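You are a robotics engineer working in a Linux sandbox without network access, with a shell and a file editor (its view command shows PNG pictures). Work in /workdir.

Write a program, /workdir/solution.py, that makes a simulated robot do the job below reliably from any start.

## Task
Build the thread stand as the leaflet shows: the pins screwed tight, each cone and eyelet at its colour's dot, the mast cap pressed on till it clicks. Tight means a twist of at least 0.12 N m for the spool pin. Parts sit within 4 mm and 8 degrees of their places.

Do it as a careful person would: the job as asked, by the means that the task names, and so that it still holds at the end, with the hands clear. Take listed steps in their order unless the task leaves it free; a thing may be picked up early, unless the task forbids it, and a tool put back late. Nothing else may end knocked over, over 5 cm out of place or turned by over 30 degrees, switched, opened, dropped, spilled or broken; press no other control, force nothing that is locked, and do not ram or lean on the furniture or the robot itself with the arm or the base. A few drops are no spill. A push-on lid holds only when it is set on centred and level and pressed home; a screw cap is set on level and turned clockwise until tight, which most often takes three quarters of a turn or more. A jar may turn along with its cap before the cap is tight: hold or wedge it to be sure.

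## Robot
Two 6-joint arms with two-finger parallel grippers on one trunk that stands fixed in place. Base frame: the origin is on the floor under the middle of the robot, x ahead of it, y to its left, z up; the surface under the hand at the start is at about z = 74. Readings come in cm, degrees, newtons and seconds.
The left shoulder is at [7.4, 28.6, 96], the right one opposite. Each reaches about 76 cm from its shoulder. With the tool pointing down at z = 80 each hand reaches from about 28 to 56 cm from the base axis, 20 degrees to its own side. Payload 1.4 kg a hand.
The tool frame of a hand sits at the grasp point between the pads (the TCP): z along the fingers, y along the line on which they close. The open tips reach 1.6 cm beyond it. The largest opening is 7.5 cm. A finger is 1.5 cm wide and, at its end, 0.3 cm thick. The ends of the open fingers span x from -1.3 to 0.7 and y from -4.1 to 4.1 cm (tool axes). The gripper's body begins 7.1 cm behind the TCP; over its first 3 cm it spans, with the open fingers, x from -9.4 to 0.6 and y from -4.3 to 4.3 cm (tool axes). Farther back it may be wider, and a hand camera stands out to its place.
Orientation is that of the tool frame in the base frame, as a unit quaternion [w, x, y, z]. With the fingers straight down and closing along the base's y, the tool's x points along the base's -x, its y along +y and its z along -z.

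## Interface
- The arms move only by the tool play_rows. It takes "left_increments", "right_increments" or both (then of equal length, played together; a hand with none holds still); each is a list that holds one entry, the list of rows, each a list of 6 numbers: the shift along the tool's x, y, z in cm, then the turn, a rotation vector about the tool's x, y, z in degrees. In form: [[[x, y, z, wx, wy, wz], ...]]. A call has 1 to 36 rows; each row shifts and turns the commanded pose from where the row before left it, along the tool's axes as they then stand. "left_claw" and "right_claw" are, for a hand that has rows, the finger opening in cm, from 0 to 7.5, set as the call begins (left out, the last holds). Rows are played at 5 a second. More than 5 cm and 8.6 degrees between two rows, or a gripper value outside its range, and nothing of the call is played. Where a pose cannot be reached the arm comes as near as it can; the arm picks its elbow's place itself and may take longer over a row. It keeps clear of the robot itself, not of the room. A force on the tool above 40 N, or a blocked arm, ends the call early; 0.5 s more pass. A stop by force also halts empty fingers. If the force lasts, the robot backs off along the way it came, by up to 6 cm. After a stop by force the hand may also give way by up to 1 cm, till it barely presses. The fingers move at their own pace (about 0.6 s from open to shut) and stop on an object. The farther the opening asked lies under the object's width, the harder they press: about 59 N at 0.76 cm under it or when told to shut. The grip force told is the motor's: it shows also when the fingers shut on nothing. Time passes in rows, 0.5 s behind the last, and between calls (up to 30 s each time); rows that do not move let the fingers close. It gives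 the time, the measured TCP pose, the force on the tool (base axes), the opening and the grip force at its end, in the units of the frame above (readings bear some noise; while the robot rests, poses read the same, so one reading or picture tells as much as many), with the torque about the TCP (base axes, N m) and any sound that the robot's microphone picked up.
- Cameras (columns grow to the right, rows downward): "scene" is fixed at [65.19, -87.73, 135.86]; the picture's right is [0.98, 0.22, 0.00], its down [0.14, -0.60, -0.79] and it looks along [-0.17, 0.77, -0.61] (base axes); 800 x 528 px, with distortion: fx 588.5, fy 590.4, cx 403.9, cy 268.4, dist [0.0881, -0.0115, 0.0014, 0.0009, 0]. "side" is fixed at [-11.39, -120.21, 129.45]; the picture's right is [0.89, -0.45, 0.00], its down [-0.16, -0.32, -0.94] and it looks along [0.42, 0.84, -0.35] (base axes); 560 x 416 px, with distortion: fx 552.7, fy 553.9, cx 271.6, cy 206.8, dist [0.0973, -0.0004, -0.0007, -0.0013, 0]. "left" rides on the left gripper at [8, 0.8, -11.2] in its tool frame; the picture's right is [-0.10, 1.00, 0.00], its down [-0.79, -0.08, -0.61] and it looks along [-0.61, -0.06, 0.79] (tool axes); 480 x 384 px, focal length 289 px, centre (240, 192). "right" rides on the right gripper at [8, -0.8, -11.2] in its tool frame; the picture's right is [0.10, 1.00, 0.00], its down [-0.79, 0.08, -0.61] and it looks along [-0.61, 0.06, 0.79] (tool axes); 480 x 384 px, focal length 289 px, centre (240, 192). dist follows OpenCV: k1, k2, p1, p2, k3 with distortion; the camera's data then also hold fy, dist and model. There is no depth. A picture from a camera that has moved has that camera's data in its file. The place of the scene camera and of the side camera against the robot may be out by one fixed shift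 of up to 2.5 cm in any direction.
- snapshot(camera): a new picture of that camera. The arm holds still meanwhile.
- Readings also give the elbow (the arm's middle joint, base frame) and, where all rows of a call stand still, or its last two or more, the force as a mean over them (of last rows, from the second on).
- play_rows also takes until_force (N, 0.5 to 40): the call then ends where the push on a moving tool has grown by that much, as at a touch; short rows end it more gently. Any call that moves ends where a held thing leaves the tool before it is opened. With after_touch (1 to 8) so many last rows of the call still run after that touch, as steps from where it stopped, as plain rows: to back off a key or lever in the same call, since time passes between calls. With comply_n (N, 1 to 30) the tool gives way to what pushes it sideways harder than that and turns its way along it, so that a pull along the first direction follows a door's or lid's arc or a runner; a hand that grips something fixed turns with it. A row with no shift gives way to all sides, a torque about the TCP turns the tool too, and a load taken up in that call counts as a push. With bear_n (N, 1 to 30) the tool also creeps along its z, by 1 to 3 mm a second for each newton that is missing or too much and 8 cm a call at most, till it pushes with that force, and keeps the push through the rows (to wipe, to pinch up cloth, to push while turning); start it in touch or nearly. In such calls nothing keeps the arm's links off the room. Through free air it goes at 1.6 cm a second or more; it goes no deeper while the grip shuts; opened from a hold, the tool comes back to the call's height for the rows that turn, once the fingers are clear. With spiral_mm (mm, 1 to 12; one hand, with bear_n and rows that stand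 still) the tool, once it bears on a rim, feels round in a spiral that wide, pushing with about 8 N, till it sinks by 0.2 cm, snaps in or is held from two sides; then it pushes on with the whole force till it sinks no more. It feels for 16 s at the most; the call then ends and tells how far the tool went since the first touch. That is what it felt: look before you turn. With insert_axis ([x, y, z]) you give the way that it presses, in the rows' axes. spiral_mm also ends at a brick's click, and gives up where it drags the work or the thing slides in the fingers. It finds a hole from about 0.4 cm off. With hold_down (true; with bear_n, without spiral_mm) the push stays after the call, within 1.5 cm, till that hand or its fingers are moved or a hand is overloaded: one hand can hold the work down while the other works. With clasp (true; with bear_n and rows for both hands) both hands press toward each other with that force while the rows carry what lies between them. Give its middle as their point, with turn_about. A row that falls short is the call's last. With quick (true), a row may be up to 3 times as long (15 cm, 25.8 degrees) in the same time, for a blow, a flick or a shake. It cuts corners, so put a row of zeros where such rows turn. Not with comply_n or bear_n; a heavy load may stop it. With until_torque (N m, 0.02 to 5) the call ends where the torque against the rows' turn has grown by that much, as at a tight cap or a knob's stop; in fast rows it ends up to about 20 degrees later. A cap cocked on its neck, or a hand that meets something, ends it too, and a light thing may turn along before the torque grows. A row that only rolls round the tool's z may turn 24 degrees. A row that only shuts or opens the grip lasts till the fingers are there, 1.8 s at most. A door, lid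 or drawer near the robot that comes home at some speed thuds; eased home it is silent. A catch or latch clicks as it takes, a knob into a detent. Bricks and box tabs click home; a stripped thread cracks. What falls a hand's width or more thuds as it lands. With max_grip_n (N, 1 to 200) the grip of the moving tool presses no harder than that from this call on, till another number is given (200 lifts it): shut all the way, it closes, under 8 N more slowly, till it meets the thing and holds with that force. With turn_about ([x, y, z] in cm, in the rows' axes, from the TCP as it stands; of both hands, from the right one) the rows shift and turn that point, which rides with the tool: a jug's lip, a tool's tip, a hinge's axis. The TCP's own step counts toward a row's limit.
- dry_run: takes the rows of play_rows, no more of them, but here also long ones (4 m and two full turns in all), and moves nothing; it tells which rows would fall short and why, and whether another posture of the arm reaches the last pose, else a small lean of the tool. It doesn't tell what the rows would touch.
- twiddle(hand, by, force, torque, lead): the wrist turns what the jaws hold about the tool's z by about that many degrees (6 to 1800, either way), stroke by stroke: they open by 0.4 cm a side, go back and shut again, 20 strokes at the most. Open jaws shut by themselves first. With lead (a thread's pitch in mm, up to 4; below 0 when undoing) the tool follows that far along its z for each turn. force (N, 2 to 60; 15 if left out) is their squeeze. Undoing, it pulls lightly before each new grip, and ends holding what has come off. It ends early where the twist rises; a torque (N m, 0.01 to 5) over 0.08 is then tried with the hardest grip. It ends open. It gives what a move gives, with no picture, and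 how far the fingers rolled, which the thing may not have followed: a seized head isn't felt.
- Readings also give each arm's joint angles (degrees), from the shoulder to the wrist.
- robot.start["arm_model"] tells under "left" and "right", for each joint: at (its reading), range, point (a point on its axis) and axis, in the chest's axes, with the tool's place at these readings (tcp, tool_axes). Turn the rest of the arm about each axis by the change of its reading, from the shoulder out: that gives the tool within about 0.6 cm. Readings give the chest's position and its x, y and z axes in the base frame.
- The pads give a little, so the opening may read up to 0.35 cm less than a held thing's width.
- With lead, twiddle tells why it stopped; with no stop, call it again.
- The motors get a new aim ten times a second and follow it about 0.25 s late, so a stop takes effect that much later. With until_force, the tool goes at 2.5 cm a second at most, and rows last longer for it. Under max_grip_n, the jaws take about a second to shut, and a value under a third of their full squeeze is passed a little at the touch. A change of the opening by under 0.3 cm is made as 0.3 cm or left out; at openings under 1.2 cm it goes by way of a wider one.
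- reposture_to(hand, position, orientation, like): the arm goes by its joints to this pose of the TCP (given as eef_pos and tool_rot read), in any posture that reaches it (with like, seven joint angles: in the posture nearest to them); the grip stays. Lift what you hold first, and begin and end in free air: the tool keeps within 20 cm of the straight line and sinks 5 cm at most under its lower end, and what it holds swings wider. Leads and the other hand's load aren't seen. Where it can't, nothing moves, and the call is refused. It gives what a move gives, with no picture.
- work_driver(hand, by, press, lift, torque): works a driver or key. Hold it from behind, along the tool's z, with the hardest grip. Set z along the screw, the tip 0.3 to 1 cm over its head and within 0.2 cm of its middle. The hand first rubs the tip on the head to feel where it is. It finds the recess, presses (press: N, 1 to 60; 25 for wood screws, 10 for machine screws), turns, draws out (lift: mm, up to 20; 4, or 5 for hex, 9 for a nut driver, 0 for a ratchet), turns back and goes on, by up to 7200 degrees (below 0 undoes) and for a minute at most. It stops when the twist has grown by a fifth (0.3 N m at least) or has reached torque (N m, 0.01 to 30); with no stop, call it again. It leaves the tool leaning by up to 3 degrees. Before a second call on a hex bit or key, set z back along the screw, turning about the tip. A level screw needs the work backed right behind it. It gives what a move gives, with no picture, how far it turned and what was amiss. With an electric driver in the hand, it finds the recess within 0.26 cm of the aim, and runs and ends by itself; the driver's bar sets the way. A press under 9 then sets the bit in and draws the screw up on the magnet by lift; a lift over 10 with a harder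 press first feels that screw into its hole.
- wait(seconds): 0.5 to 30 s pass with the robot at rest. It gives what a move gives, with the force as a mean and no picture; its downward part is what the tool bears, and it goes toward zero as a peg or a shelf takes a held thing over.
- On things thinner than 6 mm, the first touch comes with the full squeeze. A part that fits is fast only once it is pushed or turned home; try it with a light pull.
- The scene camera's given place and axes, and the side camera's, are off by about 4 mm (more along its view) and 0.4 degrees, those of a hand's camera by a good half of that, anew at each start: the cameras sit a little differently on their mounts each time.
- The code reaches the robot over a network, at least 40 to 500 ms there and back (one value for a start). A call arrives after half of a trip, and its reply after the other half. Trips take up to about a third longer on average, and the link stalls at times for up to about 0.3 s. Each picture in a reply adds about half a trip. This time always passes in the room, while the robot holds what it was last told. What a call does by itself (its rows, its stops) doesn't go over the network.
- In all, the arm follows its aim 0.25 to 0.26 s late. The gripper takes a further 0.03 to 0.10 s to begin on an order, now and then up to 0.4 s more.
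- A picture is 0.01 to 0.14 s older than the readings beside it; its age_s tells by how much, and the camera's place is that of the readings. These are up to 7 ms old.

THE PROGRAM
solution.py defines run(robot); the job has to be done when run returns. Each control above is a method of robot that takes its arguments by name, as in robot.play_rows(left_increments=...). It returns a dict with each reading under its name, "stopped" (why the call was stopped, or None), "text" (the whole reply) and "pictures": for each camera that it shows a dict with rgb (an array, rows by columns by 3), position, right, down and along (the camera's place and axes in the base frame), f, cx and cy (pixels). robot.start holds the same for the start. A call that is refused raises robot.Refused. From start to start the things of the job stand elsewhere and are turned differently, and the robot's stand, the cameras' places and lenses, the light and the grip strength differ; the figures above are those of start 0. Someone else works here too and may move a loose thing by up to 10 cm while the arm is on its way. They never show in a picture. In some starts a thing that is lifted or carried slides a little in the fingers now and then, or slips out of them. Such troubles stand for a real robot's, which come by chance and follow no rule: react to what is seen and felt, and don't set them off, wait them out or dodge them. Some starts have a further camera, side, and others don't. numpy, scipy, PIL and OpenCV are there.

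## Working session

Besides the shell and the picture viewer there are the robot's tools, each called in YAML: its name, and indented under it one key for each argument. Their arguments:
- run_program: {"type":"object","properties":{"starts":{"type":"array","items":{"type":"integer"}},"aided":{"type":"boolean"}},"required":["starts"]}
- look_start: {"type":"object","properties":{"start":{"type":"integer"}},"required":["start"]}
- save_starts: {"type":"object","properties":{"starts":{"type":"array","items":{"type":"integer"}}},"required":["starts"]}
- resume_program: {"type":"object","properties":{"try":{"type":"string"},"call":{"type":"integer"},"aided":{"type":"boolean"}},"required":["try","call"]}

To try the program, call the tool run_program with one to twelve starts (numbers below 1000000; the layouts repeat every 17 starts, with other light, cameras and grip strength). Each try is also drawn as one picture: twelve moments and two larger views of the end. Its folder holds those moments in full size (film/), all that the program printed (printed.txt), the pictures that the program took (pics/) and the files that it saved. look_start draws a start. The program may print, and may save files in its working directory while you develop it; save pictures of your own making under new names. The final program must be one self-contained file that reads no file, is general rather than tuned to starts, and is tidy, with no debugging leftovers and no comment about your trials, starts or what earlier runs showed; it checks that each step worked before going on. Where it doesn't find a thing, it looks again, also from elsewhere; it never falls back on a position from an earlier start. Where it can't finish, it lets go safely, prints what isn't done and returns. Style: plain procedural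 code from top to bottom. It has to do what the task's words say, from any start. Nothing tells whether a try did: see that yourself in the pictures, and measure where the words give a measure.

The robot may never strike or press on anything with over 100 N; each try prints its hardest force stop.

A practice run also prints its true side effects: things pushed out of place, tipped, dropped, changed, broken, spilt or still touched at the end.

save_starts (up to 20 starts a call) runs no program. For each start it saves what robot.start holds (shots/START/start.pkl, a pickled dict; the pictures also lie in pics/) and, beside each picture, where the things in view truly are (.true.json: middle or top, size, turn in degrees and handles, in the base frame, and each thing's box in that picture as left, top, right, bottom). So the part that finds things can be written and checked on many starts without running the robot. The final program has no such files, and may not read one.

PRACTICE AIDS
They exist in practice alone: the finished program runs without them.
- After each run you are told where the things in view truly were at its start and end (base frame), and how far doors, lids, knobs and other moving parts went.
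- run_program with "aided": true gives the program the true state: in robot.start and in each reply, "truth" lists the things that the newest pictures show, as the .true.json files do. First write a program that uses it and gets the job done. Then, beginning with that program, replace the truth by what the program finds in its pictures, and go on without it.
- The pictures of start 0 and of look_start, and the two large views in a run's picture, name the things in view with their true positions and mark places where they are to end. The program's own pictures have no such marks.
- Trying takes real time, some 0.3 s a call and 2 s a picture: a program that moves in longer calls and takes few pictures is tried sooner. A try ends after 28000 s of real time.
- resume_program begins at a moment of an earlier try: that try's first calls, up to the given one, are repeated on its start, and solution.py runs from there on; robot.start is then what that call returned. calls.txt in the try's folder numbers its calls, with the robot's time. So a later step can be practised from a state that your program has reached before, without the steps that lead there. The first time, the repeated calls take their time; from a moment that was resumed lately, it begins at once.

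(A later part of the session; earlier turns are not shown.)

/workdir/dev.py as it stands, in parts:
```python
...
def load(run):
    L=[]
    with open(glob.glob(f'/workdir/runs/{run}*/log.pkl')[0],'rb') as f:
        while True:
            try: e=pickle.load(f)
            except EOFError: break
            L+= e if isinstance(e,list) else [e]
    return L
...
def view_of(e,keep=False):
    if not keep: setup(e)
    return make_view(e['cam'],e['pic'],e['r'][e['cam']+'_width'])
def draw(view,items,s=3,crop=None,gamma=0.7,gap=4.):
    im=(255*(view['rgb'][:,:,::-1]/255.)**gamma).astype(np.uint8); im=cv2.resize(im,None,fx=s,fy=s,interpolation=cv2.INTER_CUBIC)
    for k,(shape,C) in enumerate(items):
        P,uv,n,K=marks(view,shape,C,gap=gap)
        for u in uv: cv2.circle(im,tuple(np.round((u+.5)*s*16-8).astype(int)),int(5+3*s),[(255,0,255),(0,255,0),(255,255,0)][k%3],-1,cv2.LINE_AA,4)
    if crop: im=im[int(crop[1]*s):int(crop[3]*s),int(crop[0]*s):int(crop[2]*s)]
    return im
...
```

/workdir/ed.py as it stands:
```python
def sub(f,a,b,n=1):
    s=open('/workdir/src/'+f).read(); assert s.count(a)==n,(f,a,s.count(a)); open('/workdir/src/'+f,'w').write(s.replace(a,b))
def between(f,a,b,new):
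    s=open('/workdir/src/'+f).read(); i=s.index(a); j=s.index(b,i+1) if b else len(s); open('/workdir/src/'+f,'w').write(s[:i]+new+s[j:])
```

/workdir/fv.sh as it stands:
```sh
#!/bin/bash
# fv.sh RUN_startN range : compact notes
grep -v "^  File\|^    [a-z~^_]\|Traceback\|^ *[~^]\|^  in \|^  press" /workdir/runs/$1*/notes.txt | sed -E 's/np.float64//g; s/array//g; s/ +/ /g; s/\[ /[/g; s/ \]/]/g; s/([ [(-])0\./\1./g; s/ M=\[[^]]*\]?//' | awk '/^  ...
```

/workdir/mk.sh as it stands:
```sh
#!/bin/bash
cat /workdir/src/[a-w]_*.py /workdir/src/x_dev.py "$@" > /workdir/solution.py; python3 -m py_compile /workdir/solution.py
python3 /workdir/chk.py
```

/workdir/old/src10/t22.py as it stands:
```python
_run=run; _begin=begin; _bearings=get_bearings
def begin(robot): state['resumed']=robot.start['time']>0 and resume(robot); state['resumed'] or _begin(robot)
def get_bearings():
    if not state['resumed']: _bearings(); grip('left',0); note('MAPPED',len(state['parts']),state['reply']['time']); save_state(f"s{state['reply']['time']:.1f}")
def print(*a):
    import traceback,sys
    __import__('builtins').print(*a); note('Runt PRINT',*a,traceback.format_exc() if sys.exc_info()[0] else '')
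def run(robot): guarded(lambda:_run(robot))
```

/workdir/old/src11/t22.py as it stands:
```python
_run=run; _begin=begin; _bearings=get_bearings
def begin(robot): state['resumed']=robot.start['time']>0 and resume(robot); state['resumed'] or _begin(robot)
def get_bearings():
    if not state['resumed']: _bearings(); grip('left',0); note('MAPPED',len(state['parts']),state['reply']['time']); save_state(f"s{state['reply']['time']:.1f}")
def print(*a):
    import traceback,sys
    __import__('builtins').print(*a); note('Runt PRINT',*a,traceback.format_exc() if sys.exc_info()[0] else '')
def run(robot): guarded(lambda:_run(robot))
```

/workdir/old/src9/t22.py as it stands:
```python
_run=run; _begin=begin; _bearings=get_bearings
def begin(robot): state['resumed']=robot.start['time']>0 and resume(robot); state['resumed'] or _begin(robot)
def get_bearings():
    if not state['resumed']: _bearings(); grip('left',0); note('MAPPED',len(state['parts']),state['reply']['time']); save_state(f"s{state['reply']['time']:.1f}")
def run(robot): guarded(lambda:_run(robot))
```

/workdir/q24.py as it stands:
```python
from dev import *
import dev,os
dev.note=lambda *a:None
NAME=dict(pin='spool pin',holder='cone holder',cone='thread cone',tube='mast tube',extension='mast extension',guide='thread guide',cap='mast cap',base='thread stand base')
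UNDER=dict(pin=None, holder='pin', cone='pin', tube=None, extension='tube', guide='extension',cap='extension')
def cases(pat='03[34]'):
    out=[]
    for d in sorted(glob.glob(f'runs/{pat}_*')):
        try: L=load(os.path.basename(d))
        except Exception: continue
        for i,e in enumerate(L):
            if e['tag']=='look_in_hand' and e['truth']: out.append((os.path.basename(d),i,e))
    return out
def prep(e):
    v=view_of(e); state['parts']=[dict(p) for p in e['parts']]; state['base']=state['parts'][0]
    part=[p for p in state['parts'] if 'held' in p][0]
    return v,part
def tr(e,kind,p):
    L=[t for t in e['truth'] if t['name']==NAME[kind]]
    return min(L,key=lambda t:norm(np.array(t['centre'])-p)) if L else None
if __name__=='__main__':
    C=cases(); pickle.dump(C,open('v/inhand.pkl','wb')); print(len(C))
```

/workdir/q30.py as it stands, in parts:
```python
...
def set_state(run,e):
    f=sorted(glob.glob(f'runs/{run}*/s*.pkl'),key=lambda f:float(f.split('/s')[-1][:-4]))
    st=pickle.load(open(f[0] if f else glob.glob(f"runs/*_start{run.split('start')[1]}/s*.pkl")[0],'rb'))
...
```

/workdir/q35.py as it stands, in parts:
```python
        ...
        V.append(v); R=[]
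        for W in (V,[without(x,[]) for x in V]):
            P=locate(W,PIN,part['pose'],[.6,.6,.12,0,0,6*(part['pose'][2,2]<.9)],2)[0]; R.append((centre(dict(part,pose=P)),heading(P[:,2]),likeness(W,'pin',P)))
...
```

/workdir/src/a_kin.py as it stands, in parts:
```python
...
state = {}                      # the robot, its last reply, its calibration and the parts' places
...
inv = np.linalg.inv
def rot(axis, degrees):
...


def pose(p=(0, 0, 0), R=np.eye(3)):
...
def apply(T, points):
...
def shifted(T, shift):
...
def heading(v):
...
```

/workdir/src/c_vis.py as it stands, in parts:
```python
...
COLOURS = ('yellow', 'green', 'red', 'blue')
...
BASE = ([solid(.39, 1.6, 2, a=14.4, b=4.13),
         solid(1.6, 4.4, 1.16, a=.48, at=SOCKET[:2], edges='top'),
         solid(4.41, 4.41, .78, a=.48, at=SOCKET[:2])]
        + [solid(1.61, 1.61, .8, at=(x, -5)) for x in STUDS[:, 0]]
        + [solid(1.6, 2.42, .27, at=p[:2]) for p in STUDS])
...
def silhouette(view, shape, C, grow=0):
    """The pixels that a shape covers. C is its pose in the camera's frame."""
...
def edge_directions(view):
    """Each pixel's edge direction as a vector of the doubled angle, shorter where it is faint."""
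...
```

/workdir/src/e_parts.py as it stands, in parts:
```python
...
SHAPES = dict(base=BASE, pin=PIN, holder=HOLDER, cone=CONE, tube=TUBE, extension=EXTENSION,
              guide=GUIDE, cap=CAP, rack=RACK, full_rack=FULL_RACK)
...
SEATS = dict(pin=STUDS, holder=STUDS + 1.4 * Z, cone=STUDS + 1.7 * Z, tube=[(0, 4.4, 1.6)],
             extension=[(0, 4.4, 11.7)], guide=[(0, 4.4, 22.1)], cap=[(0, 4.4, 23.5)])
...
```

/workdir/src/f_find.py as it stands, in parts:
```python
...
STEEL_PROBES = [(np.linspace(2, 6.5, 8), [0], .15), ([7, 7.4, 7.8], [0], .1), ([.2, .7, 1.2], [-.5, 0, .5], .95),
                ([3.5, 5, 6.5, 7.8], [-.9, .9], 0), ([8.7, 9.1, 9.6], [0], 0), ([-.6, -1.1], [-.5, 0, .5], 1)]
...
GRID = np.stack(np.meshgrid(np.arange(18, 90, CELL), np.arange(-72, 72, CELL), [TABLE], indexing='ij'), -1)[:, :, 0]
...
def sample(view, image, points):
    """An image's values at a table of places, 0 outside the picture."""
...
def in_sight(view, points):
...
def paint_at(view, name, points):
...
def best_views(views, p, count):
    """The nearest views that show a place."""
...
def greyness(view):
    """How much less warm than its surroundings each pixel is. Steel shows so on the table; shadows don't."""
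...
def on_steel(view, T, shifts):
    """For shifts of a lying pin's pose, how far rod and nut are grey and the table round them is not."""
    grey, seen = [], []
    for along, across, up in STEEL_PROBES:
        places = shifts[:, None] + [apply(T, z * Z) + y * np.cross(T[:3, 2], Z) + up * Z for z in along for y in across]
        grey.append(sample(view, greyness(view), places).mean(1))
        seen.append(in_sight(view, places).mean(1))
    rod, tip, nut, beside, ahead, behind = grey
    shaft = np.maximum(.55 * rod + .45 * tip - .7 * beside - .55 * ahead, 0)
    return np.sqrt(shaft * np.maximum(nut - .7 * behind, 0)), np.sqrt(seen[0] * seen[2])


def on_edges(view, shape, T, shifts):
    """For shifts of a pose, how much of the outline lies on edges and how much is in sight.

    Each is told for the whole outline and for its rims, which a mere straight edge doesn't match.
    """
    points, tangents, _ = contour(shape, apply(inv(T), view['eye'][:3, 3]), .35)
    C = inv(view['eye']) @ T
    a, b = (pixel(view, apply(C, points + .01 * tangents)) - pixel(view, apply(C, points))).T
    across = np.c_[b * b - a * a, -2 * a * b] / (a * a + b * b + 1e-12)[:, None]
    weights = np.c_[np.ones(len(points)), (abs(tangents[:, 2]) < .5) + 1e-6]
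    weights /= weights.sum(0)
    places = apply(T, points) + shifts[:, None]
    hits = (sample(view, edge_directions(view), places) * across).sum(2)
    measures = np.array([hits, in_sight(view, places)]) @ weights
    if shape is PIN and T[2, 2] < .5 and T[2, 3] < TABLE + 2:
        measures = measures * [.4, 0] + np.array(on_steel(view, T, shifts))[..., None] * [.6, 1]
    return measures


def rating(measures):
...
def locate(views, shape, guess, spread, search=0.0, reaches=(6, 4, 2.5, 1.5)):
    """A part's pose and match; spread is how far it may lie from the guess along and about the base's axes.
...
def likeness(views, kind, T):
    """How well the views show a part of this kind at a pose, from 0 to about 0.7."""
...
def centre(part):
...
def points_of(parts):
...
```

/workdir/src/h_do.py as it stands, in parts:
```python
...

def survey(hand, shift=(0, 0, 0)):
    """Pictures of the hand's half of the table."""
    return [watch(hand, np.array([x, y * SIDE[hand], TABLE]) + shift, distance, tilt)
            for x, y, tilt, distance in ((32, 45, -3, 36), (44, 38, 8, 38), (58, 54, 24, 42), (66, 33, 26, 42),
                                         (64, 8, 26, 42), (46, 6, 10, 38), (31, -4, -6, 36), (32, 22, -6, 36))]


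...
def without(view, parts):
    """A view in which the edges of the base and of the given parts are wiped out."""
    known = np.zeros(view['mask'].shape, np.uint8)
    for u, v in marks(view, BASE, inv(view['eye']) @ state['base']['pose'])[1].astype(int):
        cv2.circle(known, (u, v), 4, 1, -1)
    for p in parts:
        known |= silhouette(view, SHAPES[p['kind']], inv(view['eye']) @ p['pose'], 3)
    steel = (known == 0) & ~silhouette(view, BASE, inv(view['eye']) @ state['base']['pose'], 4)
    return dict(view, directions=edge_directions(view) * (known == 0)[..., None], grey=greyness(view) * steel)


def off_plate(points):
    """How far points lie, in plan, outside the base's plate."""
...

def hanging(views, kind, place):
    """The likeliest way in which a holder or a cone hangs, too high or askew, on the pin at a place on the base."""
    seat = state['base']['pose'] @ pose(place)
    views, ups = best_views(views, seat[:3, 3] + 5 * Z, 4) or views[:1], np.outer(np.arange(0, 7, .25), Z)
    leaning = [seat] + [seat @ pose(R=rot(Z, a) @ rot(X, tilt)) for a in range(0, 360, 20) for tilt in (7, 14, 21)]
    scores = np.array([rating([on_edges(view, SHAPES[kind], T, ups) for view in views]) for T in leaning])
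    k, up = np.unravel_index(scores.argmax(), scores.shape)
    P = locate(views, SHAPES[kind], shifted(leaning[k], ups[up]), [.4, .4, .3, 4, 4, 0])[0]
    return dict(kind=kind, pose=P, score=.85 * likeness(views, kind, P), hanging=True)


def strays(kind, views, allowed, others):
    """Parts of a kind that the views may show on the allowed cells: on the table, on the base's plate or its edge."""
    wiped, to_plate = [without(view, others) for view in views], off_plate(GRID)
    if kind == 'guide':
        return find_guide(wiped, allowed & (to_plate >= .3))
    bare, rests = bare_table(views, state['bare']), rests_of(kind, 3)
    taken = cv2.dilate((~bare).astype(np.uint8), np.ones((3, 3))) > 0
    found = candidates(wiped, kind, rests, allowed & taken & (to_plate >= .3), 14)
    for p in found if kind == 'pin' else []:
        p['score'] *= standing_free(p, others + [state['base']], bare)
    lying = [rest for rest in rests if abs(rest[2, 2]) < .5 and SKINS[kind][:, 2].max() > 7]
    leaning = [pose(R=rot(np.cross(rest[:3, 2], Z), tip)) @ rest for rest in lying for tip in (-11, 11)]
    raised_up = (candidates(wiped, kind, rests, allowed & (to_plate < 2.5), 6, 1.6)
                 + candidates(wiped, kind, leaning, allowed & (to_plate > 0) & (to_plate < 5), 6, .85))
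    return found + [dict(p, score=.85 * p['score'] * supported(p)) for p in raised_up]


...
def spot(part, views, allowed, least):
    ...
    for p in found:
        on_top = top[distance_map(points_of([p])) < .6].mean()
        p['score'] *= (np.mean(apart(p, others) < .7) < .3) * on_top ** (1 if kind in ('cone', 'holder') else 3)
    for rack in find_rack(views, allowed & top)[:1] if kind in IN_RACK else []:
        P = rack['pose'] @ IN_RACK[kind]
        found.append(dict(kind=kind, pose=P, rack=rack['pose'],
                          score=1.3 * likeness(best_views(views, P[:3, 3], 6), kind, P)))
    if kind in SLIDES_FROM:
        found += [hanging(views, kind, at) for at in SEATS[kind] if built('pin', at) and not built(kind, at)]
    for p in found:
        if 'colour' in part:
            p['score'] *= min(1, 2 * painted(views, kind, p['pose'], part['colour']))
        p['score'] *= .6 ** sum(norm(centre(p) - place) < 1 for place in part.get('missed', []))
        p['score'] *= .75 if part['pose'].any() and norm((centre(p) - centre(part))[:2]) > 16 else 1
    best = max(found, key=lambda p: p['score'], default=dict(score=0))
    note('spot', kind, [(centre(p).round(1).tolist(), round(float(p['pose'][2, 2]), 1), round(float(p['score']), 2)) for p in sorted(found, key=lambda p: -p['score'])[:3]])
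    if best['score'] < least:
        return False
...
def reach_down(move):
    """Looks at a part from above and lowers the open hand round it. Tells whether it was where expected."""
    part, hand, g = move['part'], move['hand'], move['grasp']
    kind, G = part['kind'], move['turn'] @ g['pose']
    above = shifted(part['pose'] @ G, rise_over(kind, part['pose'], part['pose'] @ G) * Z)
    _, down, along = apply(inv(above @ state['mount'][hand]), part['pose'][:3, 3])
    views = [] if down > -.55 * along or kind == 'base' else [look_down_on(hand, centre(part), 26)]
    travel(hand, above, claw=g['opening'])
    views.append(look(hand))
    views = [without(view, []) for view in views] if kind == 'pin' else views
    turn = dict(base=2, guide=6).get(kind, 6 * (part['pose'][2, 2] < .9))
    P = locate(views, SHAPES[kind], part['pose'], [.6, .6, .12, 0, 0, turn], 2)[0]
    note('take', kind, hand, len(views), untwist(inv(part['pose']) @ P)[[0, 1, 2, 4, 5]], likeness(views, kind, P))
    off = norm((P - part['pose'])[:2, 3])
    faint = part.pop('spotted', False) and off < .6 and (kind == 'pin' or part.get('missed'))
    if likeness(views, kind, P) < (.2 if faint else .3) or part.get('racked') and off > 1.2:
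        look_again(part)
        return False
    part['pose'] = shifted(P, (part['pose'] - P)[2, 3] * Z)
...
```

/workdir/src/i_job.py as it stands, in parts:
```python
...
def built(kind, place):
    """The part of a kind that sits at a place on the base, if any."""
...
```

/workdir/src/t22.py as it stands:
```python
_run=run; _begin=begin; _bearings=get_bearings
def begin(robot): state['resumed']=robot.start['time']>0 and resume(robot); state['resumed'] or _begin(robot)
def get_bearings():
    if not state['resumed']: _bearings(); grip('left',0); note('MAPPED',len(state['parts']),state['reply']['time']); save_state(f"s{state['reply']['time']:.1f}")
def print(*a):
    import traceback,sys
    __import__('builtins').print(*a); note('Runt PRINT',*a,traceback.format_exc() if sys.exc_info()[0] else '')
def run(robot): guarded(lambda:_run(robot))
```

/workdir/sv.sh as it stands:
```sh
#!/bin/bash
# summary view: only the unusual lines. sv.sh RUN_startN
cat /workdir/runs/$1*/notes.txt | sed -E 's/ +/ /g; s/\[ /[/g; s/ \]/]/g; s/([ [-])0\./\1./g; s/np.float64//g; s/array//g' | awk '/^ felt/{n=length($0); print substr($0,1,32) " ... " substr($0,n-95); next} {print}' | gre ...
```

```bash
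cd /workdir && python3 - <<'E'
from q30 import *
run='053_start122'; L=load(run); ims=[]
for i in (48,63,64):
    e=L[i]; set_state(run,e); v=view_of(e,True); w=without(v,[])
    ims.append(np.vstack([draw(v,[],s=.8)[:200], cv2.resize(np.dstack([255*w['grey']]*3).astype(np.uint8),None,fx=.8,fy=.8)[:200]]))
cv2.imwrite('v/a.png',np.hstack(ims))
E
```

```text
(no output)
```

View /workdir/v/a.png

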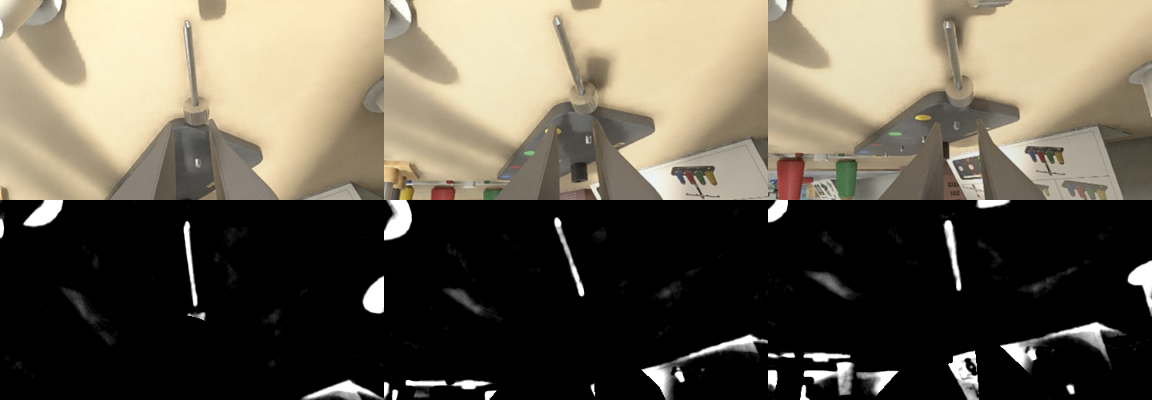

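```bash
cd /workdir && python3 - <<'E'
from ed import *
between('f_find.py','    grey, seen = [], []\n','\n\ndef on_edges','''    probes = [shifts[:, None] + [apply(T, z * Z) + y * np.cross(T[:3, 2], Z) + up * Z for z in along for y in across]
              for along, across, up in STEEL_PROBES]
    rod, tip, nut, beside, ahead, behind = (sample(view, greyness(view), places).mean(1) for places in probes)
    shaft = np.maximum(.55 * rod + .45 * tip - .7 * beside - .55 * ahead, 0)
    by_plate = sample(view, view['plate'], probes[-1]).mean(1) if 'plate' in view else 0      # there a nut doesn't show
    seen = in_sight(view, probes[0]).mean(1) * in_sight(view, probes[2]).mean(1)
    return np.sqrt(shaft * np.maximum(nut - .7 * behind, .35 * by_plate)), np.sqrt(seen)
''')
sub('h_do.py','''    steel = (known == 0) & ~silhouette(view, BASE, inv(view['eye']) @ state['base']['pose'], 4)
    return dict(view, directions=edge_directions(view) * (known == 0)[..., None], grey=greyness(view) * steel)
''','''    plate = silhouette(view, BASE, inv(view['eye']) @ state['base']['pose'], 4)
    return dict(view, directions=edge_directions(view) * (known == 0)[..., None],
                grey=greyness(view) * (known == 0) * ~plate, plate=np.float32(plate))
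''')
E
grep -n -A12 "^def on_steel" src/f_find.py | head -16; python3 q35.py 053_start122 053_start119 2>&1 | head -20
```

```text
84:def on_steel(view, T, shifts):
85-    """For shifts of a lying pin's pose, how far rod and nut are grey and the table round them is not."""
86-    probes = [shifts[:, None] + [apply(T, z * Z) + y * np.cross(T[:3, 2], Z) + up * Z for z in along for y in across]
87-              for along, across, up in STEEL_PROBES]
88-    rod, tip, nut, beside, ahead, behind = (sample(view, greyness(view), places).mean(1) for places in probes)
89-    shaft = np.maximum(.55 * rod + .45 * tip - .7 * beside - .55 * ahead, 0)
90-    by_plate = sample(view, view['plate'], probes[-1]).mean(1) if 'plate' in view else 0      # there a nut doesn't show
91-    seen = in_sight(view, probes[0]).mean(1) * in_sight(view, probes[2]).mean(1)
92-    return np.sqrt(shaft * np.maximum(nut - .7 * behind, .35 * by_plate)), np.sqrt(seen)
93-
94-
95-def on_edges(view, shape, T, shifts):
96-    """For shifts of a pose, how much of the outline lies on edges and how much is in sight.
122 48 off plate 1.0 [50.67 10.8 ] 141 0.38 | [50.59 11.58] 148 0.71 |
122 49 off plate -0.6 [49.92 10.51] 127 0.47 | [49.85 11.15] 136 0.48 |
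122 50 off plate -0.5 [49.51 11.67] 137 0.53 | [49.72 11.48] 136 0.52 |
122 51 off plate 0.6 [50.77 10.96] 142 0.37 | [50.84 11.43] 147 0.47 |
122 52 off plate -0.4 [50.03 10.6 ] 129 0.45 | [49.37 11.67] 136 0.49 |
122 53 off plate -0.6 [50.5  10.73] 139 0.46 | [49.41 11.63] 137 0.51 |
122 56 off plate 1.0 [50.56 10.86] 139 0.33 | [49.11 12.14] 137 0.52 |
122 57 off plate -0.6 [51.79 10.11] 145 0.43 | [49.36 11.73] 137 0.51 |
122 58 off plate -1.3 [51.63  9.91] 138 0.43 | [51.02 10.45] 138 0.42 |
122 61 off plate 1.0 [50.71 10.99] 142 0.36 | [49.17 12.16] 139 0.51 |
122 62 off plate -0.3 [50.16 10.61] 130 0.40 | [49.48 11.82] 139 0.52 |
122 63 off plate -0.7 [49.78 11.7 ] 139 0.49 | [50.65 10.77] 137 0.38 |
122 64 off plate 0.5 [49.26 12.25] 139 0.43 | [49.19 12.31] 139 0.50 |
053_start122 22
053_start119 11
```

```bash
cd /workdir && python3 - <<'E'
from ed import *
between('f_find.py',"    by_plate = sample",'\n\ndef on_edges','''    rod_seen, nut_seen = (in_sight(view, probes[k]).mean(1) for k in (0, 2))
    head = np.maximum(nut - .7 * behind, view.get('least_nut', 0) * nut_seen)
    return np.sqrt(shaft * head), np.sqrt(rod_seen * nut_seen)
''')
sub('h_do.py','''    plate = silhouette(view, BASE, inv(view['eye']) @ state['base']['pose'], 4)
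    return dict(view, directions=edge_directions(view) * (known == 0)[..., None],
                grey=greyness(view) * (known == 0) * ~plate, plate=np.float32(plate))
''','''    steel = (known == 0) & ~silhouette(view, BASE, inv(view['eye']) @ state['base']['pose'], 4)
    return dict(view, directions=edge_directions(view) * (known == 0)[..., None], grey=greyness(view) * steel)
''')
sub('h_do.py','''    views = [without(view, []) for view in views] if kind == 'pin' else views
''','''    if kind == 'pin' and off_plate(points_of([part])).min() < 4:          # a nut doesn't show against the plate
        views = [dict(without(view, []), least_nut=.3) for view in views]
''')
E
sed -i 's/\[without(x,\[\]) for x in V\]/[dict(without(x,[]),least_nut=.3) for x in V]/' q35.py; python3 q35.py 053_start122 053_start119 053_start121 2>&1 | head -24
```

```text
122 48 off plate 1.0 [50.67 10.8 ] 141 0.38 | [49.04 12.05] 136 0.51 |
122 49 off plate -0.6 [49.92 10.51] 127 0.47 | [49.85 11.15] 136 0.45 |
122 50 off plate -0.5 [49.51 11.67] 137 0.53 | [49.18 12.03] 136 0.52 |
122 51 off plate 0.6 [50.77 10.96] 142 0.37 | [49.21 12.11] 137 0.51 |
122 52 off plate -0.4 [50.03 10.6 ] 129 0.45 | [49.37 11.67] 136 0.48 |
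122 53 off plate -0.6 [50.5  10.73] 139 0.46 | [49.39 11.64] 137 0.50 |
122 56 off plate 1.0 [50.56 10.86] 139 0.33 | [49.11 12.14] 137 0.49 |
122 57 off plate -0.6 [51.79 10.11] 145 0.43 | [49.36 11.73] 137 0.50 |
122 58 off plate -1.3 [51.63  9.91] 138 0.43 | [51.02 10.45] 138 0.40 |
122 61 off plate 1.0 [50.71 10.99] 142 0.36 | [49.17 12.16] 139 0.49 |
122 62 off plate -0.3 [50.16 10.61] 130 0.40 | [49.15 12.11] 139 0.51 |
122 63 off plate -0.7 [49.78 11.7 ] 139 0.49 | [49.3  12.13] 139 0.46 |
053_start122 22
053_start119 11
053_start121 10
```

```bash
cd /workdir && python3 - <<'E'
from ed import *
between('h_do.py','def hanging(views','\n\ndef strays','''def caught(views, kind, about, tilts, places):
    """The likeliest way in which a part is caught askew, with the point of its axis at about on one of the places."""
    middle = places.mean(0)
    views = best_views(views, middle + (4 - about) * Z, 4) or views[:1]
    leaning = [pose(middle, rot(Z, a) @ rot(X, tilt)) @ pose(-about * Z)
               for tilt in tilts for a in np.linspace(0, 360, int(4 + 32 * np.sin(np.radians(tilt))), endpoint=False)]
    scores = np.array([rating([on_edges(view, SHAPES[kind], T, places - middle) for view in views]) for T in leaning])
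    found = [locate(views, SHAPES[kind], shifted(leaning[k], places[scores[k].argmax()] - middle),
                    [.5, .5, .4, 5, 5, 5])[0] for k in np.argsort(-scores.max(1))[:4]]
    return max((dict(kind=kind, pose=P, score=.85 * likeness(views, kind, P), hanging=True) for P in found),
               key=lambda part: part['score'])


def caught_cone(views, colour):
    """The likeliest way in which a cone leans on the stand, sought where the views show most of its colour."""
    space = GRID[::2, ::2][off_plate(GRID[::2, ::2]) < 6][:, None] + np.outer(np.arange(2, 14), Z)
    share = sum(paint_at(view, colour, space) for view in views) / (sum(in_sight(view, space) for view in views) + 1)
    middle = space[share >= .8 * share.max()].mean(0)
    return caught(views, 'cone', 5.5, range(0, 100, 9), middle + .5 * (np.argwhere(np.ones((9, 9, 9))) - 4))
''')
sub('h_do.py','''        found += [hanging(views, kind, at) for at in SEATS[kind] if built('pin', at) and not built(kind, at)]
''','''        found += [caught(views, kind, 0, range(0, 43, 7), apply(state['base']['pose'], at) + UP_THE_PIN)
                  for at in SEATS[kind] if built('pin', at) and not built(kind, at)]
    if kind == 'cone':
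        found.append(caught_cone(views, part['colour']))
''')
sub('h_do.py','''def survey(hand''','''UP_THE_PIN = np.array([(x, y, z) for x in (-.5, 0, .5) for y in (-.5, 0, .5) for z in np.arange(0, 7, .3)])


def survey(hand''')
E
cat > q36.py <<'E'
from q30 import *
def show(p): return f"{centre(p).round(1)} tilt {np.degrees(np.arccos(p['pose'][2,2])):.0f} az {heading(p['pose'][:,2]):.0f} s {p['score']:.2f}"
for run,colour,sets in (('053_start123','yellow',([103,104],list(range(107,125)))),('049_start108',None,None),('050_start107','red',None)):
    L=load(run)
    if sets is None:
        k=next(i for i,e in enumerate(L) if any(p['kind']=='cone' and 'seat' not in p for p in e['parts'])); sets=([k,k+1],list(range(max(k-3,0),k+2)))
    for idx in sets:
        e=L[idx[-1]]; set_state(run,e); V=[view_of(L[i],True) for i in idx]
        part=next(p for p in state['parts'] if p['kind']=='cone' and 'seat' not in p); t0=time.time()
        at=SEATS['cone'][COLOURS.index(part['colour'])]
        a=caught(V,'cone',0,range(0,43,7),apply(state['base']['pose'],at)+UP_THE_PIN); t1=time.time()
        b=caught_cone(V,part['colour']); print(run,len(idx),part['colour'],'|',show(a),f'{t1-t0:.0f}s |',show(b),f'{time.time()-t1:.0f}s')
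E
python3 q36.py 2>&1 | tail -12
```

```text
053_start123 2 yellow | [42.9 11.4 84.9] tilt 34 az -176 s 0.56 1s | [43.6 10.7 83. ] tilt 36 az -171 s 0.41 11s
053_start123 18 yellow | [42.9 11.5 85. ] tilt 34 az -176 s 0.59 2s | [43.  11.5 84.8] tilt 34 az -175 s 0.57 22s
049_start108 2 green | [54.5 -1.6 84.4] tilt 26 az 64 s 0.47 1s | [54.6 -1.6 84.3] tilt 26 az 63 s 0.48 11s
049_start108 5 green | [54.5 -1.6 84.5] tilt 26 az 64 s 0.47 2s | [54.3 -1.6 84.6] tilt 26 az 65 s 0.47 19s
050_start107 2 red | [ 49.3 -11.4  82.8] tilt 41 az -134 s 0.13 1s | [ 49.2 -10.2  78.4] tilt 55 az -151 s 0.08 10s
050_start107 5 red | [ 49.2 -11.5  82.4] tilt 42 az -134 s 0.16 2s | [ 49.3 -10.7  77.8] tilt 63 az -146 s 0.08 22s
```

```bash
cd /workdir; ./mk.sh src/t22.py && python3 smoke.py 046_start76 40 2>&1 | tail -2; grep -n " 163[01]\.[0-9]" runs/053_start123/calls.txt | cut -c1-100 | head; ls runs/053_start123/s16*.pkl
```

```text
undefined: {}
unused: []
move 17.49 False [33. 13. 75.] [44. -4. 74.] 66

902:902 1631.2 s play_rows
runs/053_start123/s1631.2.pkl
```

resume_program:
  try: "053_start123"
  call: 902

```text
start 123: the program ran to its end; ended at 1853 s after 116 calls; force stops 0; side effects: none; picture: runs/054_start123/film.png
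truly, at the start (base frame, cm): thread stand base middle [52.1, 2.8, 76.2], turned -84.0 degrees; cone holder middle [53.5, 37.4, 76.2], turned 85.0 degrees; thread cone middle [65.6, -32.5, 79.5], turned 102.0 degrees; cone holder middle [37.8, 38.9, 76.2], turned -44.0 degrees; thread cone middle [44.5, -43.8, 79.5], turned -108.0 degrees; cone holder middle [57.2, 48.5, 76.2], turned -159.0 degrees; thread cone middle [61.5, -22.2, 79.5], turned -80.0 degrees; cone holder middle [63.3, 29.8, 76.2], turned 43.0 degrees; thread cone middle [52.6, -26.1, 79.5], turned 151.0 degrees; mast tube middle [35.9, -31.4, 81.0], turned -90.0 degrees; mast extension middle [35.8, -37.8, 81.1], turned -90.0 degrees; thread guide middle [37.3, -13.6, 74.7], turned 86.0 degrees; spool pin middle [37.6, 19.1, 74.7], turned -91.0 degrees; spool pin middle [28.7, 22.0, 74.7], turned -131.0 degrees; spool pin middle [44.1, 29.3, 74.7], turned 31.0 degrees; spool pin middle [46.1, 43.6, 74.7], turned -97.0 degrees
truly, at the end (base frame, cm): thread stand base middle [47.7, -0.1, 76.2], turned -85.0 degrees; cone holder middle [46.5, 3.8, 79.2], turned 48.0 degrees; thread cone middle [46.0, 11.8, 82.8], turned 39.0 degrees; cone holder middle [45.9, 11.7, 79.2], turned -112.0 degrees; thread cone middle [46.5, 3.8, 82.8], turned -61.0 degrees; cone holder middle [47.2, -4.2, 79.2], turned 144.0 degrees; thread cone middle [47.2, -4.2, 82.8], turned -65.0 degrees; cone holder middle [48.0, -12.2, 79.2], turned -12.0 degrees; thread cone middle [47.9, -12.2, 82.8], turned 172.0 degrees; mast tube middle [52.1, 0.3, 81.8], turned -85.0 degrees; mast extension middle [52.1, 0.3, 92.0], turned -85.0 degrees; thread guide middle [51.6, 0.2, 96.8], turned -85.0 degrees; spool pin middle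 [47.3, -4.2, 79.6], turned 120.0 degrees; spool pin middle [45.9, 11.7, 79.6], turned 157.0 degrees; spool pin middle [48.0, -12.2, 79.6], turned 116.0 degrees; spool pin middle [46.6, 3.8, 79.6], turned 151.0 degrees
The thread stand is built.
```

```bash
cd /workdir && ./fv.sh 054_start123 1,60 | grep -v "^ sits\|held\|target" | cut -c1-130 | head -30
```

```text
stand [([.0, .02, -.04, .39, .07, -.15], .69), ([.03, -.06, -.02, .26, .08, -.11], .7)]
MISSING cone yellow
spot cone [([43.1, 11.4, 84.6], .8, .57), ([44.1, 11.4, 82.7], .8, .39), ([50.9, 6.9, 78.0], -.1, .03)]
move 1.45 True [43. 11. 85.] [46. 12. 77.] 45
[9] take cone left 2 [-.13 .06 .1 -.17 -.25] .44
 down [-.08 .03 -.12] F=[-1 0 3] w=6.22 g=0
DONE cone t=1729.1 real=1990 None
move 5.38 True [58. -40. 75.] [52. . 96.] 45
[13] take guide right 1 [-.1 .05 -.05 -. .77] .62
 down [.01 -.04 .25] F=[0 1 1] w=4.57 g=0
DONE guide t=1777.7 real=2061 None
move 3.67 True [43. -22. 75.] [52. . 98.] 40
[17] take cap right 1 [-.05 -.03 -.03 -. -.] .78
 down [.06 .12 .16] F=[0 -1 4] w=3.6 g=0
 BLOCKED -.10 [.74 .5 .94] 1.15 F=[4 1 7]
 BLOCKED -.10 [.75 .48 .96] 1.18 F=[5 3 6]
 !! 1834.70 {'heard': 'snap'}
DONE cap t=1839.1 real=2233 None
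Runt PRINT The thread stand is built. 
```

```bash
cd /workdir && for n in 118 120 121 124 125; do echo "== $n tries: $(grep -c '^ target' runs/053_start$n/notes.txt) blocked $(grep -c BLOCKED runs/053_start$n/notes.txt)"; G="^(spot|DROP|MISS|stroke again|Runt| !!|aside)" W=105 ./sv.sh 053_start$n | grep -v "snap\|is built" | head -9; done; python3 - <<'E'
import glob,re
for f in sorted(glob.glob('/workdir/runs/053_*/notes.txt')):
    n=0;out=[]
    for l in open(f):
        if l.startswith(' target'): n+=1
        if l.startswith('DONE') and 'base' not in l: out.append(l.split()[1][:2]+str(n)); n=0
    print(f[-13:-10],' '.join(out))
E
```

```text
== 118 tries: 19 blocked 4
spot holder [([49.6, 14.5, 76.2], 1.0, .54), ([50.5, 13.0, 76.1], -.3, .22), ([50.6, 16.1, 76.1], -.3, .2
== 120 tries: 16 blocked 0
== 121 tries: 16 blocked 0
 !! 1468.30 {'stopped': 'stopped in row 4 (right hand): the held thing left the tool; the commanded pose 
DROPPED cone [56.57 -46.26 88.38] F=[-2 2 -2] M=[-.04, -.02, -.05] w=2.28 g=0
spot cone [([57.8, -46.4, 79.5], 1.0, .64), ([60.1, -48.5, 76.4], -.1, .26), ([59.9, -48.2, 76.4], -.1, .
spot guide [([34.0, -1.9, 74.7], 1.0, .54)]
== 124 tries: 17 blocked 0
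aside guide 7.58 [40.27 -3.86 74.7] [53. -45. 74.]
aside pin 11.85 [40.65 14.6 74.78] [44. 18. 74.]
spot holder [([65.9, 37.2, 76.2], 1.0, .52), ([67.0, 36.0, 76.1], -.3, .26), ([65.1, 38.5, 76.1], -.3, .2
 !! 1423.80 {'stopped': 'stopped in row 3 (right hand): the held thing left the tool; the commanded pose 
 !! 1425.30 {'stopped': 'stopped in row 3 (right hand): the held thing left the tool; the commanded pose 
DROPPED cone [60.9 -38.33 84.37] F=[-2 1 0] M=[.0, .04, -.02] w=2.12 g=0
spot cone [([61.3, -39.3, 79.5], 1.0, .56), ([63.8, -38.0, 76.4], -.1, .24), ([64.3, -38.4, 76.4], -.1, .
== 125 tries: 26 blocked 4
aside holder 5.12 [45.05 6.84 76.19] [57.5 27. 74.]
aside cap 6.75 [48.17 -19.18 74.72] [57.5 -40.5 74.]
aside guide 7.87 [40.46 -11.6 74.7] [48.5 13.5 74.]
aside holder 17.35 [78.52 24.81 76.19] [57.5 27. 74.]
spot guide [([57.4, 15.3, 74.7], 1.0, .53)]
118 pi1 pi1 pi1 pi1 ho1 ho1 ho1 ho1 co1 co1 co1 co1 tu2 ex1 gu3 ca1
119 pi1 pi1 pi1 pi1 ho1 ho1 ho1 ho1 co1 co1 co1 co1 tu1 ex1 gu1 ca1
120 pi1 pi1 pi1 pi1 ho1 ho1 ho1 ho1 co1 co1 co1 co1 tu1 ex1 gu1 ca1
121 pi1 pi1 pi1 pi1 ho1 ho1 ho1 ho1 co1 co0 co1 co1 co1 tu1 ex1 gu1 ca1
122 pi1 pi1 pi2 pi2 ho2 ho1 ho1 ho1 co1 co1 co1 co1 tu2 ex1
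123 pi1 pi1 pi1 pi1 ho1 ho1 ho1 ho1 co1 co2 co1 co1 tu1 ex1
124 pi2 pi1 pi1 pi1 ho1 ho1 ho1 ho1 co0 co1 co1 co1 co1 tu1 ex1 gu1 ca1
125 pi1 pi2 pi3 pi1 ho1 ho1 ho1 ho6 ho1 co1 co1 co1 co1 tu2 ex1 gu1 ca1
```

```bash
cd /workdir && ./fv.sh 053_start125 1,400 | grep -n "" | sed -n '/78\. 25\.\|79\. 25\./,$p' | head -34 | cut -c1-120
```

```text
149:move 32.22 True [79. 25. 76.] [51. -20. 77.] 60
150:[84] take holder left 2 [-.12 -.17 .01 -. -.] .35
151: down [.05 .19 -.04] F=[11 -1 -4] w=5.2 g=0
152:[85]  held [.05 -.02 .03 .13 -.07 .15] .91
153: target [.05 .04 -.04] .97 [.05 .04 -.04] .92
154: BLOCKED 4.50 [.26 -.29 5.42] 5.81 F=[-4 5 9] M
155:[86]  held [-.39 .02 .47 -.24 10.52 -.01] .90
156: target [.18 -.11 -.01] .93 [.18 -.11 -.01] .93
157:[87]  held [.01 -.01 -.05 .06 .08 .03] .86
158: target [.72 -.84 -.06] .49 [.72 -.83 -.07] .61
159:[88]  held [. . -.01 -.01 .07 -.04] .85
160: target [.03 -.11 -.02] .91 [.03 -.11 -.02] .91
161: BLOCKED 4.50 [.12 -.11 5.08] 5.27 F=[-3 4 6] M
162:[89]  held [-.14 . .04 .01 4.09 .01] .87
163: target [.59 -.69 -.] .61 [.59 -.68 -.] .62
164: BLOCKED 5.60 [.27 -.39 6.47] 6.66 F=[-7 7 5] M
165:[90]  held [-.38 .01 .55 -.17 11.74 .07] .78
166: target [-.15 -.14 .08] .87 [-.15 -.13 .1] .98
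167:aside holder 17.35 [78.52 24.81 76.19] [57.5 27. 74.]
168:[91]  held [.07 -. -.21 .05 -.32 -.17] .88
169: set [-.33 -.1 -.08] F=[-2 0 3] w=2.99 g=27
170:stand [([-.04, -.15, .05, -.25, -.11, .19], .78), ([-.01, -.1, -.05, -.23, .21, .34], .82)]
171:DONE holder t=1873.6 real=2069 None
172: sits [-.08 .04 .02 .09] .84
173:move 8.28 True [58. 27. 76.] [51. -20. 77.] 60
174:[96] take holder left 2 [-.87 -.45 -.05 . .] .52
175: down [-.04 .19 .01] F=[-2 0 4] w=5.23 g=0
176:[97]  held [-. -. -.06 -.11 -.41 .23] .94
177: target [.06 .12 -.03] .92 [.07 .12 -.01] .90
178:DONE holder t=1928.3 real=2132 None
179: sits [-.05 .05 .04 .15] .82
180:move .42 True [53. -47. 79.] [52. -4. 77.] 45
181:[100] take cone right 2 [.11 -.2 -.05 . .] .64
182: down [-.05 .08 -.1] F=[0 0 1] w=6.19 g=0
```

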